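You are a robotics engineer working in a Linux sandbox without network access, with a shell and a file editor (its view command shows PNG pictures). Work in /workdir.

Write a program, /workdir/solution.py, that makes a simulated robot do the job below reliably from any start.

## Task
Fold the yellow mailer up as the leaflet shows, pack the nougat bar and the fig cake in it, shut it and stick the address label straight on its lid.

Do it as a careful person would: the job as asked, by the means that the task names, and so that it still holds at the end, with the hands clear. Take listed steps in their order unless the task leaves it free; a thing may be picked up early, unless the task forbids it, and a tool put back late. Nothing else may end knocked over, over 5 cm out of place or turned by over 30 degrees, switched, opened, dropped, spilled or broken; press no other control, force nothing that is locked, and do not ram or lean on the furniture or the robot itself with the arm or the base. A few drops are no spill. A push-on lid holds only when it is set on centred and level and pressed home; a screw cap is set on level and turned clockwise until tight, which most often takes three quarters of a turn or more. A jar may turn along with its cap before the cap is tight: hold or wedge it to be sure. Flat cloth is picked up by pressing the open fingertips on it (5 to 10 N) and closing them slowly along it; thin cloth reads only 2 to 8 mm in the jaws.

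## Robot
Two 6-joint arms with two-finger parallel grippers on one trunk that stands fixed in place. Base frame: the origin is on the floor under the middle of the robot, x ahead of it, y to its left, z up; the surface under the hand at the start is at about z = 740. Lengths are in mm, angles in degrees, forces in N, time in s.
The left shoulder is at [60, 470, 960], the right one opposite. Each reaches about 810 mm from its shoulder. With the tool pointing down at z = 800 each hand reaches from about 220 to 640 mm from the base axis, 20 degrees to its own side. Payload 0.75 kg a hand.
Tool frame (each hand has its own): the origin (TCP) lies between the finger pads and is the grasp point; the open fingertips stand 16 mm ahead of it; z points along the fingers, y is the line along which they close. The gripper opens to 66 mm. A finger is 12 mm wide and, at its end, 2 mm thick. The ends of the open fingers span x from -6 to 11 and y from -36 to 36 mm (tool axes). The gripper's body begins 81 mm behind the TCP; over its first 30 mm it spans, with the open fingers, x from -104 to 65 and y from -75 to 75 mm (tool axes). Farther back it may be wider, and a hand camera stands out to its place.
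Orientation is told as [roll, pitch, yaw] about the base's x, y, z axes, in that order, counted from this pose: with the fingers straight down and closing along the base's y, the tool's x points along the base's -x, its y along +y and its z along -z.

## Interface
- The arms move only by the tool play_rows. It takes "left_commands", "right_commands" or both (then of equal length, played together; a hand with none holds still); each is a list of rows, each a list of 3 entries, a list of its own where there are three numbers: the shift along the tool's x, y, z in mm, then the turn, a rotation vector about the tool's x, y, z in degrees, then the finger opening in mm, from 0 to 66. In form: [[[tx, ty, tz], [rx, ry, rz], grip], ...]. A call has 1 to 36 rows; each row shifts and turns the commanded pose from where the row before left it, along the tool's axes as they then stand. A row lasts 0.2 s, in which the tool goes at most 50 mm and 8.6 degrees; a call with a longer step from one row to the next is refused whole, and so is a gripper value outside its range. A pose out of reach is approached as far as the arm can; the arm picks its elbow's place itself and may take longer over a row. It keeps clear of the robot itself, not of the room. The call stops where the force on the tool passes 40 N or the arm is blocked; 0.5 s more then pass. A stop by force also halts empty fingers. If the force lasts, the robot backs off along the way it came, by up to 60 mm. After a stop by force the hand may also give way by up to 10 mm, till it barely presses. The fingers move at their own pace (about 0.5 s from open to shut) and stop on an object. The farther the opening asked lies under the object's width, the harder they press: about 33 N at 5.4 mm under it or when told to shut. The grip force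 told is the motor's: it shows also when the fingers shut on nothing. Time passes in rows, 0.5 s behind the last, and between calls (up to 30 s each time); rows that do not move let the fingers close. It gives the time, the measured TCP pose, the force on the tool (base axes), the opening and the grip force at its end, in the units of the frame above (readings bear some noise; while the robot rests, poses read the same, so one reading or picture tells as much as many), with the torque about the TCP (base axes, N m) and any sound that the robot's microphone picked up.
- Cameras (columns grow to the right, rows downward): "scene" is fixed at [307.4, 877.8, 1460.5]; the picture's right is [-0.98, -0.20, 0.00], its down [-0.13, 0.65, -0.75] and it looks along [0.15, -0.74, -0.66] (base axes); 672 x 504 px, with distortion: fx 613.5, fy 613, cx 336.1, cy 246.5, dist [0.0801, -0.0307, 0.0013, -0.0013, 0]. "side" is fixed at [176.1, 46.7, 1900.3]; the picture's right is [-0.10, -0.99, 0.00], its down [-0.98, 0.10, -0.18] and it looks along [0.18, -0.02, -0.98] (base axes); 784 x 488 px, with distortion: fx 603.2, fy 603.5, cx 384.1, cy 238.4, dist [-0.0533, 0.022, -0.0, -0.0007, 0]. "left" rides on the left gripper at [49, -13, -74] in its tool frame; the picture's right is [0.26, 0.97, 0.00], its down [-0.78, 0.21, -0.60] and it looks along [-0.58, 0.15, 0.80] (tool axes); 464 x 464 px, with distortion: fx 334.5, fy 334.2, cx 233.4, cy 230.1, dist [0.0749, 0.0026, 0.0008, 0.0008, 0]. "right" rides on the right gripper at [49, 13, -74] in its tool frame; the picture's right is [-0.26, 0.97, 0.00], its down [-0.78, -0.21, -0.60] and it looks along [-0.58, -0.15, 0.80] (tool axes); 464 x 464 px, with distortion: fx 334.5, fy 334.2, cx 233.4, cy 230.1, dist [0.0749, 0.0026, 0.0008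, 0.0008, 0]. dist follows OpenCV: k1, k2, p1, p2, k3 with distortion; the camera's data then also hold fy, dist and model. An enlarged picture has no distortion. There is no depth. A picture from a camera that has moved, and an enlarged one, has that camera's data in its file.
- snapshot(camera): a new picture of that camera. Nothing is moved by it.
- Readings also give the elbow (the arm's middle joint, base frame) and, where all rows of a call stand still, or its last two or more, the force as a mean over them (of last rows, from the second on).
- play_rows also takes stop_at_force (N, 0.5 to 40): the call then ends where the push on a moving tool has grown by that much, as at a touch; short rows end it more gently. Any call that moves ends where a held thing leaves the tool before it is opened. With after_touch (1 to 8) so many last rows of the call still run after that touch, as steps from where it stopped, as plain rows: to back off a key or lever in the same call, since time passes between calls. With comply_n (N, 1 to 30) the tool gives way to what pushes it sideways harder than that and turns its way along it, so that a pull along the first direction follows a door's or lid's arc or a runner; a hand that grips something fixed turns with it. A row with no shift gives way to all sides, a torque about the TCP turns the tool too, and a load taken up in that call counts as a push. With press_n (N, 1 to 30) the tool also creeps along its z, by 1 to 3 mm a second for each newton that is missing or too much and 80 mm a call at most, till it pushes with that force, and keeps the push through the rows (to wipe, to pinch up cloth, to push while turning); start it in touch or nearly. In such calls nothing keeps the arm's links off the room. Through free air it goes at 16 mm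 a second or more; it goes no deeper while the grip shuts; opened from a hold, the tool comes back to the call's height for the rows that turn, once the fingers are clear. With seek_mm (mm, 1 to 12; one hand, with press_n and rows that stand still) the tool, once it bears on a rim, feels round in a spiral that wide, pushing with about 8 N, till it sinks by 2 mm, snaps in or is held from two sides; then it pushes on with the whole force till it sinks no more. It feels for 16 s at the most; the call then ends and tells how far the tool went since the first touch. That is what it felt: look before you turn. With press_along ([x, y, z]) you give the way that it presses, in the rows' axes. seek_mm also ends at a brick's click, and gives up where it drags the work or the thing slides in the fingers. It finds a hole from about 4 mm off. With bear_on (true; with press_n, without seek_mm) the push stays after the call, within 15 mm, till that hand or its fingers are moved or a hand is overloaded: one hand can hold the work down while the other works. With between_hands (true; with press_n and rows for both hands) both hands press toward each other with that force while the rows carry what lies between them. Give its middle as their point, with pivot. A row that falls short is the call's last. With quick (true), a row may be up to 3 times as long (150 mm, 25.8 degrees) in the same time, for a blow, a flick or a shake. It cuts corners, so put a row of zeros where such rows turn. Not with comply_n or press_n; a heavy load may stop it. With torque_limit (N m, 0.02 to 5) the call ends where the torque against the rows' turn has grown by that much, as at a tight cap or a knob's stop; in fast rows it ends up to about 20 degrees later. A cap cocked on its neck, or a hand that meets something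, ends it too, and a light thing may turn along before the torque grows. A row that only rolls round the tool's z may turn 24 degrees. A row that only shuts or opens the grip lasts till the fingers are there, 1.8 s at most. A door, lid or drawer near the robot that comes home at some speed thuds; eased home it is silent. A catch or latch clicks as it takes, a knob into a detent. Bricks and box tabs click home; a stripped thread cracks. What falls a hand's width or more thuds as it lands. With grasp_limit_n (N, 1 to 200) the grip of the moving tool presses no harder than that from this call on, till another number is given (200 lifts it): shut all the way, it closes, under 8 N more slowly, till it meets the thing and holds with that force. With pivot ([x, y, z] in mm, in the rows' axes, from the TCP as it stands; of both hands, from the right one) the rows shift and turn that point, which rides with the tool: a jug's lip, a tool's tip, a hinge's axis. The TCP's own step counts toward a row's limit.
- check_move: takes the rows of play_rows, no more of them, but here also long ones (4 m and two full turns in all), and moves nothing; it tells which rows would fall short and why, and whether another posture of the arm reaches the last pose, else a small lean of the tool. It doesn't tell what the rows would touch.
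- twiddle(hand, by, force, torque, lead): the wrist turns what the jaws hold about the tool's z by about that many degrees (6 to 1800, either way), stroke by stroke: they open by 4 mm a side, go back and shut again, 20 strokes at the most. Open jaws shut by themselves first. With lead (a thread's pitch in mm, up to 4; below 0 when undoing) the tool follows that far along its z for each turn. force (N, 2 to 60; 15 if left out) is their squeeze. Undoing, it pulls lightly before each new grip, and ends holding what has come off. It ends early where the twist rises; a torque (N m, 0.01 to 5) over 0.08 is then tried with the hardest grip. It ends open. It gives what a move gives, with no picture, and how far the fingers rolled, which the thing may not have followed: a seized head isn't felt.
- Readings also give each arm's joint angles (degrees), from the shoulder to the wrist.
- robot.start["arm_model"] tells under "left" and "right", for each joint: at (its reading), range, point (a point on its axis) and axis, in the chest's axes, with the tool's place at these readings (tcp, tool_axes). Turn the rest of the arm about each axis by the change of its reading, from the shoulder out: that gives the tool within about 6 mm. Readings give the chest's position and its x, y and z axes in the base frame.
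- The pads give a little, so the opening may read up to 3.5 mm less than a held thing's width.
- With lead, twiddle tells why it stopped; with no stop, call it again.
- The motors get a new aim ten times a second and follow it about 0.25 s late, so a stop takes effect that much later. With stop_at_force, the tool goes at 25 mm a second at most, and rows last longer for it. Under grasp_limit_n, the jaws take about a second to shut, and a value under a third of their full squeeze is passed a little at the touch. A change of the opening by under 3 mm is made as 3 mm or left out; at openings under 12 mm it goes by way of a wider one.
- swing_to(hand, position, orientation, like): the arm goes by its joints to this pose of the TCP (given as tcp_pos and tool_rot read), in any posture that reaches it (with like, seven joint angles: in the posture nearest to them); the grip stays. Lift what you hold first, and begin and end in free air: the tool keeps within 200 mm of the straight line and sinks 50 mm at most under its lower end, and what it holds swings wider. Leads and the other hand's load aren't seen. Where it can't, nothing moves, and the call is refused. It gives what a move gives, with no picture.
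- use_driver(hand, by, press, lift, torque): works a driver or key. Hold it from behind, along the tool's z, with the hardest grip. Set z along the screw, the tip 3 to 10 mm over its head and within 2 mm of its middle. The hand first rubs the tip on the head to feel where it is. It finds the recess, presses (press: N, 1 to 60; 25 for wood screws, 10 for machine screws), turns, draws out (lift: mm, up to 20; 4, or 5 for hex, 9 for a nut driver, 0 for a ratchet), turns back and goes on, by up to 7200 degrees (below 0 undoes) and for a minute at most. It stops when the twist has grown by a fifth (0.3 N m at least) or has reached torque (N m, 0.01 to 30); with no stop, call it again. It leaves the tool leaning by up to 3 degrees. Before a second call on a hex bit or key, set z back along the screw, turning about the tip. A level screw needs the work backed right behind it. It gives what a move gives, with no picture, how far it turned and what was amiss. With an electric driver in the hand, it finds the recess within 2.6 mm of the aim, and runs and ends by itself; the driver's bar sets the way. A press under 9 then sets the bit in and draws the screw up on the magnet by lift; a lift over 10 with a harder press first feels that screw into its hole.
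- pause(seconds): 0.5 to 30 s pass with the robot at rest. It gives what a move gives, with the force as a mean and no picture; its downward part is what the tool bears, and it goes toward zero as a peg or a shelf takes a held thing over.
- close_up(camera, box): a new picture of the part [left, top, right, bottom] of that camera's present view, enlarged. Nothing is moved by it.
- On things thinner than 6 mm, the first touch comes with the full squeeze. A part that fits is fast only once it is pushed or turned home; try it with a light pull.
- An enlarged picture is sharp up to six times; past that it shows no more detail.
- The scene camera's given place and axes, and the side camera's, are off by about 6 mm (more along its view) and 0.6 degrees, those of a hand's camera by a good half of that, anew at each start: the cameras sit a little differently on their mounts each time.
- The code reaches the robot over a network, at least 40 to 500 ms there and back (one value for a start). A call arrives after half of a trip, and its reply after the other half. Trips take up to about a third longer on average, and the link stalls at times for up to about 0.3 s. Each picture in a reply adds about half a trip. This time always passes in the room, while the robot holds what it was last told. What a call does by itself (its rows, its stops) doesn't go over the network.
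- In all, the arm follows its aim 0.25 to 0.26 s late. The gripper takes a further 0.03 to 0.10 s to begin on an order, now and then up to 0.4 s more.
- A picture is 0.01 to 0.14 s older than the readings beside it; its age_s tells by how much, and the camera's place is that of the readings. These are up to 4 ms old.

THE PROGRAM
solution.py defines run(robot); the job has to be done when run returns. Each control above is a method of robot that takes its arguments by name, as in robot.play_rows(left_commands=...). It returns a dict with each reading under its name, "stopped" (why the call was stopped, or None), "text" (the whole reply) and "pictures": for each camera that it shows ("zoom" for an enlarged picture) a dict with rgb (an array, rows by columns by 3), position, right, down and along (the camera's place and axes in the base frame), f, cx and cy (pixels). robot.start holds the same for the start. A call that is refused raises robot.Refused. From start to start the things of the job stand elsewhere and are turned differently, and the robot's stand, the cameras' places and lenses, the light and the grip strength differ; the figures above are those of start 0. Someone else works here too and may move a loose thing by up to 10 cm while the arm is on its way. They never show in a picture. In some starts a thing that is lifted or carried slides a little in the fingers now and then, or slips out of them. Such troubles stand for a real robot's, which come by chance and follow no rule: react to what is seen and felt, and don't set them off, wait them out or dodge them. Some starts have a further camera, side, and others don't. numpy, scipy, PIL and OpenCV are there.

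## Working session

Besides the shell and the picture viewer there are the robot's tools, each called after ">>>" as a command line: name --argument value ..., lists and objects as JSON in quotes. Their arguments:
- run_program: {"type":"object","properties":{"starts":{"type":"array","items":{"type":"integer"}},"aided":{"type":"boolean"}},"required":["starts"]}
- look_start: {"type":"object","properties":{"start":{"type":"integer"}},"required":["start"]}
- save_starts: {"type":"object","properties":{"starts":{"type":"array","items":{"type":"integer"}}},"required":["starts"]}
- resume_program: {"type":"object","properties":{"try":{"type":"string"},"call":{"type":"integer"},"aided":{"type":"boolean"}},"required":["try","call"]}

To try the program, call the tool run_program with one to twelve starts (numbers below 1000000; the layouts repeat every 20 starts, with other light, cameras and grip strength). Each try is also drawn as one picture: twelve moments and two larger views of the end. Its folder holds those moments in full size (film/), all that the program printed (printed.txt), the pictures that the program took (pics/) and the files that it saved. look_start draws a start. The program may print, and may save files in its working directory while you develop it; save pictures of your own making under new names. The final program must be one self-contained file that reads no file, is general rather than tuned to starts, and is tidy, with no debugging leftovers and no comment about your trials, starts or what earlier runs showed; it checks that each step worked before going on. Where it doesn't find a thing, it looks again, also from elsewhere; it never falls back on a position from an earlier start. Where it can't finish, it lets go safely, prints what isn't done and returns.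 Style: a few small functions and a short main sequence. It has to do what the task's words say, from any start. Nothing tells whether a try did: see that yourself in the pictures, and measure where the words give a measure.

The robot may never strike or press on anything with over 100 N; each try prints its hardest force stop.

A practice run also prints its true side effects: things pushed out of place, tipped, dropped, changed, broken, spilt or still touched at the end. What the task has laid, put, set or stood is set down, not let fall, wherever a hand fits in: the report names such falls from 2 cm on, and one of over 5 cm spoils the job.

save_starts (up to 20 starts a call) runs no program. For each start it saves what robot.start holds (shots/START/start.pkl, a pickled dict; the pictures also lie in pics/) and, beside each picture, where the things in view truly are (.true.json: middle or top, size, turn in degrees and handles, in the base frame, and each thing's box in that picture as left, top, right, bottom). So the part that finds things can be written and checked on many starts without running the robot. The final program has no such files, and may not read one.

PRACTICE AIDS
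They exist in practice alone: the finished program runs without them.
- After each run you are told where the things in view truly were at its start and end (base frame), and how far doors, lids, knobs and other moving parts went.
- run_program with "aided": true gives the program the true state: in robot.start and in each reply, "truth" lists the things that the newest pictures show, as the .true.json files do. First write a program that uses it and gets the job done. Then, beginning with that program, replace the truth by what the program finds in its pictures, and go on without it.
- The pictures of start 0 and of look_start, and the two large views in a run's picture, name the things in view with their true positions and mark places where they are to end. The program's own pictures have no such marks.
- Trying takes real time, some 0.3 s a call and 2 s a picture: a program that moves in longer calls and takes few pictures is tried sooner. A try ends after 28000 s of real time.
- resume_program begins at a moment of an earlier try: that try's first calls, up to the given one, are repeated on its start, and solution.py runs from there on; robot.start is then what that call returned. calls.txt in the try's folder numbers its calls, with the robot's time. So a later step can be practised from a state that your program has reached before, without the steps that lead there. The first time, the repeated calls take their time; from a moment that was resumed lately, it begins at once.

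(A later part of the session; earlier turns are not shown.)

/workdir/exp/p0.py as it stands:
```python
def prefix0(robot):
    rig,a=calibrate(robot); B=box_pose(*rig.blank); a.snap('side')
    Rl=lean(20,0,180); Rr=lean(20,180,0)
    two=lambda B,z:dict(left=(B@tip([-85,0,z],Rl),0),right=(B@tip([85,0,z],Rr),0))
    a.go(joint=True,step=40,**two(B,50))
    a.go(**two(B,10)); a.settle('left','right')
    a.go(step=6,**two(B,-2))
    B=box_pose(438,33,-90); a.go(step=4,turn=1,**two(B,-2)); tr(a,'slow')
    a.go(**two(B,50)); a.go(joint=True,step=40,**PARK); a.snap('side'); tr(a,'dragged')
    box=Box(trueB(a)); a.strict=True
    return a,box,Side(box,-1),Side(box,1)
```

View /workdir/tmp/a.png

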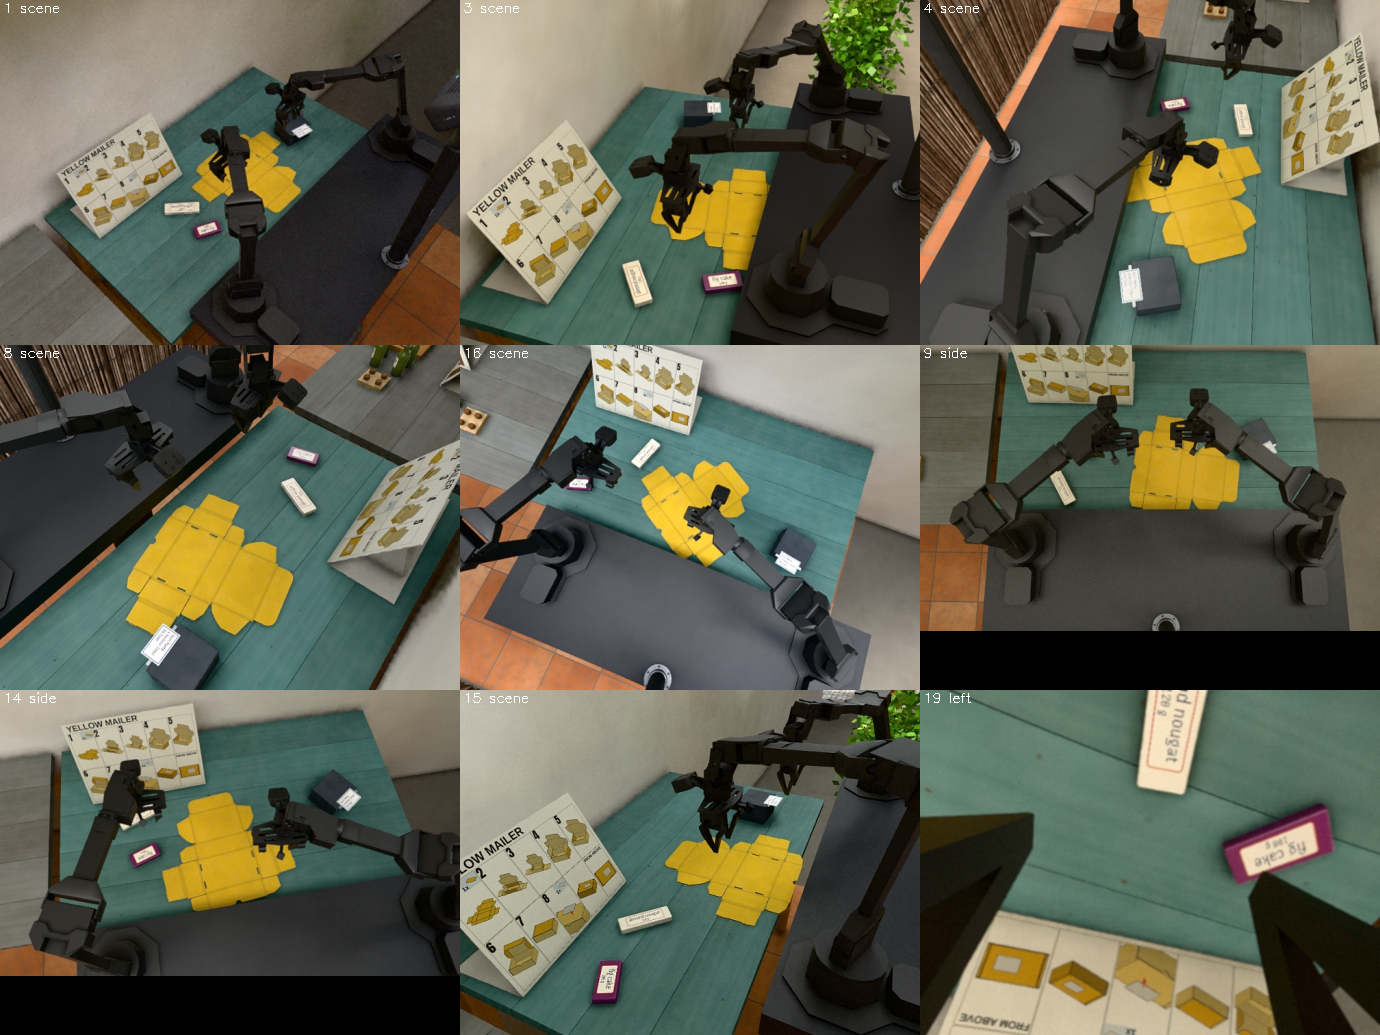

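```bash
cd /workdir && ls && wc -l src/*.py dev/*.py exp/p0.py exp/e21.py exp/e22.py
```

```text
__pycache__
build.sh
dev
exp
last.sh
notes.txt
pics
replay.sh
runs
shots
solution.py
src
start0
tmp
   99 src/a_geometry.py
   60 src/b_mailer.py
  103 src/c_vision.py
  157 dev/bot.py
   86 dev/clear.py
   46 dev/dry.py
   51 dev/harness.py
   31 dev/kin.py
   12 dev/lib0.py
  108 dev/model.py
   77 dev/motion.py
   69 dev/sense.py
  233 dev/task.py
   38 dev/task_old.py
   11 exp/p0.py
   20 exp/e21.py
   26 exp/e22.py
 1227 total
```

```bash
cd /workdir && cat src/a_geometry.py src/b_mailer.py src/c_vision.py
```

```text
"""Folds the yellow mailer, packs the nougat bar and the fig cake, shuts it and sticks the label on.

Lengths are in mm, angles in degrees, forces in N. Poses are 4 x 4 matrices in the base frame.
The mailer's frame lies under the middle of its base: x along its length, y toward the lid, z up.
"""
import cv2
import numpy as np
from scipy.optimize import least_squares
from scipy.spatial.transform import Rotation
TABLE=740.
HANDS=('left','right')
SIDE={'left':1,'right':-1}
EX,EY,EZ=np.eye(3)
class Trouble(Exception):
    """A step did not work."""
def unit(v): return np.asarray(v,float)/(np.linalg.norm(v,axis=-1,keepdims=True)+1e-12)
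def rot(vector): return Rotation.from_rotvec(np.array(vector,float),degrees=True).as_matrix()
def rotvec(R): return Rotation.from_matrix(R).as_rotvec(degrees=True)
def cos_sin(angle): return np.cos(np.radians(angle)),np.sin(np.radians(angle))
def Rx(angle):
    c,s=cos_sin(angle); return np.array([[1,0,0],[0,c,-s],[0,s,c]])
def Ry(angle):
    c,s=cos_sin(angle); return np.array([[c,0,s],[0,1,0],[-s,0,c]])
def Rz(angle):
    c,s=cos_sin(angle); return np.array([[c,-s,0],[s,c,0],[0,0,1]])
def pose(position,R):
    M=np.eye(4); M[:3,:3]=R; M[:3,3]=position; return M
def inv(M): return pose(-M[:3,:3].T@M[:3,3],M[:3,:3].T)
def shift(*offset): return pose(offset,np.eye(3))
def about(point,R): return pose(np.array(point,float)-R@point,R)
def apply(M,points): return np.asarray(points,float)@M[:3,:3].T+M[:3,3]
def on_table(x,y,yaw): return pose([x,y,TABLE],Rz(yaw))
def yaw_of(M): return np.degrees(np.arctan2(M[1,0],M[0,0]))
def wrap(angle,period=360): return (angle+period/2)%period-period/2
def axes(z,y=None,x=None):
    """Orientation with this z axis, and its y or x axis as near to the given one as can be."""
    z=unit(z); x=unit(np.cross(np.cross(z,x) if y is None else y,z))
    return np.array([x,np.cross(z,x),z]).T
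def nudge(M,change,centre=None):
    """Shifts a pose by the first three numbers and turns it about a centre by the last three."""
    return shift(*change[:3])@about(M[:3,3] if centre is None else centre,rot(change[3:6]))@M
def change_between(A,B,centre):
    E=A@inv(B); return np.r_[apply(E,centre)-centre,rotvec(E[:3,:3])]
def blend(A,B,t): return pose(A[:3,3]+(B[:3,3]-A[:3,3])*t,A[:3,:3]@rot(rotvec(A[:3,:3].T@B[:3,:3])*t))
def apart(A,B):
    """Distance and angle between two poses."""
    return np.array([np.linalg.norm(A[:3,3]-B[:3,3]),np.linalg.norm(rotvec(A[:3,:3].T@B[:3,:3]))])
def between(keys,steps):
    """Points along the polygon through the keys, no farther apart than the steps."""
    keys=np.array(keys,float); points=[]
    for a,b in zip(keys,keys[1:]):
        n=max(1,int(np.max(np.abs(b-a)/steps)+.99)); points+=[a+(b-a)*j/n for j in range(1,n+1)]
    return points
def corners(xs,ys,zs): return np.array([[x,y,z] for x in xs for y in ys for z in zs],float)
JOINT_LOW=np.array([-175,-104,2,-175,-105,-175.])
JOINT_HIGH=np.array([175,70,178,175,126,175.])
UPPER_ARM=np.array([60,0,300.])
FOREARM,WRIST=300.,199.7
TIP=np.array([2.5,0,14.5])
def shoulder(hand): return np.array([60,SIDE[hand]*470,960.])
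def links(hand,q):
    """The tool's pose, and a point on each joint's axis with that axis."""
    side=SIDE[hand]; waist=Rz(-side*q[0]); upper=waist@Ry(q[1]); fore=upper@Ry(q[2]); rolled=fore@Rz(-side*q[3])
    tool=rolled@Ry(q[4])@Rz(-side*q[5]); base=shoulder(hand); elbow=base+upper@UPPER_ARM; wrist=elbow+fore[:,2]*FOREARM
    directions=[-side*EZ,waist[:,1],waist[:,1],-side*fore[:,2],rolled[:,1],-side*tool[:,2]]
    return pose(wrist+tool[:,2]*WRIST,tool),np.array([base,base,elbow,wrist,wrist,wrist]),np.array(directions)
def forward(hand,q): return links(hand,q)[0]
def jacobian(hand,q):
    tool,points,directions=links(hand,q); return np.r_[np.cross(directions,tool[:3,3]-points).T,directions.T]
def inverse(hand,M,near=None):
    """Joint angles for a tool pose, with the wrist as near to the given angles as can be; None out of reach."""
    side=SIDE[hand]; w=M[:3,3]-M[:3,2]*WRIST-shoulder(hand); upper=np.linalg.norm(UPPER_ARM)
    cosine=(w@w-upper**2-FOREARM**2)/(2*upper*FOREARM)
    if abs(cosine)>1: return None
    bend=np.arccos(cosine); offset=np.arctan2(UPPER_ARM[0],UPPER_ARM[2])
    rise=np.arctan2(np.hypot(w[0],w[1]),w[2])-np.arctan2(FOREARM*np.sin(bend),upper+FOREARM*cosine)
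    arm=np.degrees([-side*np.arctan2(w[1],w[0]),rise-offset,bend+offset]); G=(Rz(-side*arm[0])@Ry(arm[1]+arm[2])).T@M[:3,:3]
    wrist=np.degrees([-side*np.arctan2(G[1,2],G[0,2]),np.arccos(np.clip(G[2,2],-1,1)),-side*np.arctan2(G[2,1],-G[2,0])])
    if near is not None:
        options=[near[3:]+wrap(v-near[3:]) for v in (wrist,wrist*[1,-1,1]+[180,0,180])]
        wrist=min(options,key=lambda v:np.abs(v-near[3:]).sum())
    return np.r_[arm,wrist]
def within_limits(q,margin=0): return q is not None and (q>JOINT_LOW+margin).all() and (q<JOINT_HIGH-margin).all()
def hand_shape(hand,width):
    """Convex pieces of a gripper in its tool frame, the two fingers first."""
    sections=((15,(-3,8),2),(-38,(-24,21),24),(-55,(-28,29),26))
    finger=np.concatenate([corners(xs,(width/2,width/2+thick),[z]) for z,xs,thick in sections])
    bracket=np.array([(x,y,z) for x,z in ((-40,-117),(-105,-97),(-115,-120),(-72,-139),(-40,-135)) for y in (-22,22)])
    return [finger,finger*[1,-1,1],corners((-21,21),(-width/2-28,width/2+28),(-55,-78)),corners((-28,22),(-76,76),(-77,-100)),
        corners((22,64),(-23,23),(-73,-95)),corners((-40,30),(-30,30),(-87,-230)),bracket]
def tip(point,R,beside=0):
    """Tool pose with the middle between the fingertips, or a point beside it, at the given point."""
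    return pose(np.array(point,float)-R@(TIP+[0,beside,0]),R)
def finger(point,R,width,toward):
    """Tool pose with the tip of the finger that lies toward a direction at the given point."""
    return tip(point,R,width/2*np.sign(R[:,1]@toward))
def lean(tilt,azimuth,roll=0):
    """Fingers pointing down and leaning by tilt toward an azimuth; at roll 0 they close in the leaning plane."""
    return Rz(azimuth)@Ry(-tilt)@axes(-EZ,y=EX)@Rz(roll)
CARD=2.8
def mirrored(outline): return [(-x,y) for x,y in outline[::-1]]
def cutting_pattern():
    """For each panel: its parent, a point on their crease, the crease's axis and the outline in the flat blank."""
    middle={'base':(None,None,None,[(98.2,-59),(98.2,59)]),
        'front':('base',(0,-59),(-1,0),[(0,-108.5),(5,-109.8),(8.7,-113.5),(10,-118.5),(95,-118.5),(95,-59)]),
        'back':('base',(0,59),(1,0),[(95,59),(95,118)]),
        'lid':('back',(0,118),(1,0),[(87,118),(87,232.5)]),
        'tuck':('lid',(0,232.5),(1,0),[(82.3,232.5),(82.3,264.5),(80.8,272.2),(76.4,278.6),(70,283),(62.3,284.5)])}
    ear=[(95,62),(145.7,62),(149.7,66),(149.7,99.5),(124,113.7),(95,115.5)]
    ends={'outer':('base',[(98.2,-60.4),(157.2,-60.4),(157.2,60.4),(98.2,60.4)]),
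        'top':('outer',[(157.2,-56.2),(164,-56.2),(164,56.2),(157.2,56.2)]),
        'inner':('top',[(164,-56.2),(220.6,-53),(220.6,53),(164,56.2)]),
        'back ear':('back',ear),'front ear':('front',[(x,-y) for x,y in ear[::-1]]),
        'wing':('lid',[(87,119.5),(95,121.5),(104,126.5),(113,134.5),(123,147),(136.5,167.5),(136.5,207),(87,225)])}
    panels={name:(*crease,half+mirrored(half)) for name,(*crease,half) in middle.items()}
    for end in HANDS:
        for name,(parent,outline) in ends.items():
            parent=parent if parent in middle else f'{end} {parent}'; sign=-SIDE[end]
            panels[f'{end} {name}']=(parent,(sign*outline[0][0],0),(0,-sign),outline if sign>0 else mirrored(outline))
    return panels
PANELS=cutting_pattern()
NAMES=list(PANELS)
def panel_poses(angles):
    """Where each panel's part of the flat blank has got to, in the mailer's frame."""
    poses={'base':np.eye(4)}
    for name in NAMES[1:]:
        parent,point,axis,_=PANELS[name]; turn=(Rx if axis[0] else Ry)(sum(axis)*angles[name])
        poses[name]=poses[parent]@about([*point,CARD/2],turn)
    return poses
def lineage(name): return [name]+lineage(PANELS[name][0]) if name else []
HANGS_ON=np.array([[other in lineage(name) for other in NAMES[1:]] for name in NAMES])
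def draw_sheet():
    sheet=np.full((1280,1280),-1,np.int16)
    for i,name in enumerate(NAMES): cv2.fillPoly(sheet,[np.round(np.array(PANELS[name][3])*2+640).astype(np.int32)],i)
    return sheet
SHEET=draw_sheet()
def panel_at(points):
    """Number of the panel at each point of the flat blank, -1 beside it."""
    cell=np.clip(points[...,:2]*2+640.5,0,1279).astype(int); return SHEET[cell[...,1],cell[...,0]]
def outline_marks(step=5):
    """Points along all outlines: their panel, place, outward direction, and the panel beyond them (-1 at a cut edge)."""
    marks=[]
    for i,name in enumerate(NAMES):
        outline=np.c_[PANELS[name][3],np.full(len(PANELS[name][3]),CARD/2)]
        for a,b in zip(outline,np.roll(outline,-1,0)):
            n=int(np.linalg.norm(b-a)/step); marks+=[(i,a+(b-a)*(j+.5)/n,np.cross(unit(b-a),EZ)) for j in range(n)]
    panel,place,outward=map(np.array,zip(*marks)); return panel,place,outward,panel_at(place+outward*.9)
MARK_PANEL,MARK_PLACE,MARK_OUT,MARK_BEYOND=outline_marks()
FACE_PLACE=corners(np.arange(-217,220,14),np.arange(-112,285,14),[CARD/2])
FACE_PLACE=FACE_PLACE[panel_at(FACE_PLACE)>=0]
class Mailer:
    """What is believed of the mailer: its pose and the angle of each crease."""
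    def __init__(self,where,angles=None):
        self.pose=where; self.angles=dict(angles or dict.fromkeys(NAMES[1:],0.))
    def frames(self): return self.pose@np.array(list(panel_poses(self.angles).values()))
    def points(self):
        """Points spread over all its panels."""
        frames=self.frames()[panel_at(FACE_PLACE)]
        return np.einsum('nij,nj->ni',frames[:,:3,:3],FACE_PLACE)+frames[:,:3,3]
class Camera:
    """A picture with its lens, the place it was taken from, and the pixels that the robot itself may cover."""
    def __init__(self,picture):
        self.rgb=picture['rgb'].astype(np.float32); self.size=np.array(self.rgb.shape[1::-1])
        self.focal=np.array([picture['f'],picture.get('fy',picture['f'])]); self.centre=np.array([picture['cx'],picture['cy']])
        self.distortion=np.array(picture.get('dist',np.zeros(5)),float); self.hidden=np.zeros(self.rgb.shape[:2],np.uint8)
        self.pose=pose(picture['position'],axes(picture['along'],x=picture['right'])); self.play=1.
    def project(self,points,where=None):
        local=apply(inv(self.pose if where is None else where),points); depth=np.maximum(local[...,2],1e-3)
        x,y=np.clip(local[...,0]/depth,-9,9),np.clip(local[...,1]/depth,-9,9); r=np.minimum(x*x+y*y,1.3)
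        k1,k2,p1,p2,k3=self.distortion; gain=1+r*(k1+r*(k2+r*k3))
        return np.stack([x*gain+2*p1*x*y+p2*(r+2*x*x),y*gain+2*p2*x*y+p1*(r+2*y*y)],-1)*self.focal+self.centre
    def hide(self,piece,margin=5):
        depth=apply(inv(self.pose),piece)[:,2]; ahead=depth>10
        if ahead.sum()>2:
            hull=cv2.convexHull(self.project(piece[ahead]).astype(np.int32)); rim=int(2*margin*self.focal[0]/max(depth.max(),100))
            cv2.fillPoly(self.hidden,[hull],1); cv2.polylines(self.hidden,[hull],True,1,rim+1)
    def sample(self,points,where=None):
        """Colour at each point, and whether the picture shows that point."""
        pixels=self.project(points,where).astype(np.float32); shape=pixels.shape[:-1]
        pixels=np.resize(pixels,(pixels.size//2000+1,1000,2)); count=int(np.prod(shape))
        colour=cv2.remap(self.rgb,pixels,None,cv2.INTER_LINEAR).reshape(-1,3)[:count]
        hidden=cv2.remap(self.hidden,pixels,None,cv2.INTER_NEAREST,borderValue=1).ravel()[:count]
        return colour.reshape(*shape,3),hidden.reshape(shape)==0
def yellowness(colour): return (colour[...,:2].min(-1)-colour[...,2])/(colour.sum(-1)+30)
def is_table(colour): return (colour[...,1]>1.15*colour[...,0]+4)&(colour[...,2]>.95*colour[...,0])
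def card_ahead(frames,eye,targets,skip=-1):
    """How far the rays from the eye go till they meet card, as a share of the way to their targets."""
    nearest=np.full(len(targets),np.inf)
    for i,frame in enumerate(frames):
        start=apply(inv(frame),eye); way=(targets-eye)@frame[:3,:3]
        for face in (.3,CARD-.3):
            t=(face-start[2])/(way[:,2]+1e-9); met=(panel_at(start+way*t[:,None])==i)&(t>0)&(skip!=i)
            nearest=np.where(met,np.minimum(nearest,t),nearest)
    return nearest
def visible_edges(frames,eye):
    """Marks on the outline of the faces turned to the eye: panel, place, direction along and across the edge, and kind.

    The kind is 0 before the background, 1 where the cut edge shows beyond the mark, 2 before more card.
    """
    R=frames[MARK_PANEL,:3,:3]; place=np.einsum('nij,nj->ni',R,MARK_PLACE)+frames[MARK_PANEL,:3,3]
    out=np.einsum('nij,nj->ni',R,MARK_OUT); normal=R[:,:,2]; along=np.cross(normal,out); sight=unit(eye-place)
    across=unit(np.cross(along,sight)); across*=np.sign((across*out).sum(1))[:,None]; cut=MARK_BEYOND<0
    place=place+CARD/2*np.where(cut[:,None],normal*np.sign((normal*sight).sum(1))[:,None],across)
    distance=np.linalg.norm(place-eye,axis=1); free=card_ahead(frames,eye,place,MARK_PANEL)>1-3/distance
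    backed=np.isfinite(card_ahead(frames,eye,place+4*across)); faced=np.isfinite(card_ahead(frames,eye,place-2.5*across))
    kind=np.where(backed,np.where((out*sight).sum(1)>.35,1,2),0); keep=free&faced&(cut|~backed)
    return MARK_PANEL[keep],place[keep],along[keep],across[keep],kind[keep]
def edge_offsets(camera,where,place,along,across,kind,reach):
    """How far across each edge the picture shows it, how sure that is, and whether the place is in view at all."""
    offset=np.linspace(-1,1,31)*reach[:,None]; half=np.maximum(.9*np.linalg.norm(place-where[:3,3],axis=1)/camera.focal[0],np.maximum(reach/12,.6))
    def beside(side):
        points=place[:,None]+across[:,None]*(offset+side*half[:,None])[...,None]
        colour,shown=camera.sample(points[:,:,None]+along[:,None,None]*np.array([-1.7,0,1.7])[:,None],where)
        return colour.mean(2),shown.all(2)
    (inside,shown),(outside,_),(deep,_),(far,clear)=beside(-1),beside(1),beside(-2),beside(2)
    level=lambda colour:colour[...,:2].mean(-1)-colour[...,2]
    drop=(level(inside)-level(outside))/(np.maximum(level(deep),level(far)).clip(0)+12)
    paler=np.clip((yellowness(deep)-yellowness(far))/.2,0,1); kind=kind[:,None]
    strength=np.select([kind==0,kind==1],[drop.clip(0)*paler,drop.clip(0)*(.5+.5*paler)],np.abs(drop)*.8)
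    strength=(strength*(yellowness(deep)>.2)*shown*clear)**2
    weight=strength*np.exp(-2*(offset/reach[:,None])**2); best=weight.argmax(1)[:,None]
    near=np.abs(offset-np.take_along_axis(offset,best,1))<=1.5*half[:,None]
    found=(offset*strength*near).sum(1)/((strength*near).sum(1)+1e-9); peak=np.take_along_axis(strength,best,1)[:,0]
    return found,peak/(peak+.04)*(weight*near).sum(1)/(weight.sum(1)+1e-9),shown[:,15]&clear[:,15]
def edge_slopes(frames,panel,place,across):
    """How far each mark moves across its edge with the mailer's shift, its turn and each crease's angle."""
    arms=[np.cross(place-frames[0,:3,3],across)]
    for i,name in enumerate(NAMES[1:],1):
        _,point,axis,_=PANELS[name]; lever=np.cross(place-apply(frames[i],[*point,CARD/2]),across)
        arms.append((lever@frames[i,:3,:2]@axis*HANGS_ON[panel,i-1])[:,None])
    return np.c_[across,np.radians(np.hstack(arms))]
class Fit:
    """The mailer's model fitted to its edges in some pictures; doubt is the spread of the belief it starts from."""
    def __init__(self,cameras,belief,doubt):
        self.cameras=cameras; self.belief=belief; self.own=len(doubt)
        self.doubt=np.r_[doubt,np.repeat([camera.play for camera in cameras],3)]; self.change=np.zeros(len(self.doubt))
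        for share in (1,1,.6,.6,.35,.2,.1,.05,0): self.improve(share)
    def mailer(self):
        angles={name:self.belief.angles[name]+change for name,change in zip(NAMES[1:],self.change[6:])}
        return Mailer(nudge(self.belief.pose,self.change),angles)
    def measure(self,share):
        frames=self.mailer().frames(); rows=[]
        for k,camera in enumerate(self.cameras):
            columns=slice(self.own+3*k,self.own+3*k+3); where=shift(*self.change[columns])@camera.pose
            panel,place,along,across,kind=visible_edges(frames,where[:3,3])
            slope=np.zeros((len(place),len(self.doubt))); slope[:,:self.own]=edge_slopes(frames,panel,place,across); slope[:,columns]=-across
            reach=np.minimum(2.5+2.2*share*np.linalg.norm(slope*self.doubt,axis=1),35)
            found,sure,shown=edge_offsets(camera,where,place,along,across,kind,reach)
            rows.append([column[shown] for column in (slope,found,sure,reach,panel,kind)])
        return [np.concatenate(column) for column in zip(*rows)]
    def improve(self,share):
        slope,found,sure,reach,panel,kind=self.measure(share); step=np.zeros(len(self.doubt))
        base=.25*sure*np.where(kind>0,.5 if share<.5 else .1,1)
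        for narrow in (.5,.25,.18,.18):
            spread=np.maximum(reach*narrow,.7); weight=base/(1+((found-slope@step)/spread)**2)**2/np.maximum(reach/8,.7)**2
            information=slope.T*weight@slope+np.diag(self.doubt**-2.)
            step=np.linalg.solve(information,slope.T@(weight*found)-self.change/self.doubt**2)
        self.change+=step; self.spread=np.sqrt(np.diag(np.linalg.inv(information)))
        self.matched=(sure>.4)&(np.abs(found-slope@step)<1.5); self.panel=panel; self.kind=kind
    def score(self):
        """Share of the outline in view that the pictures bear out."""
        return self.matched[self.kind==0].sum()/((self.kind==0).sum()+8)
```

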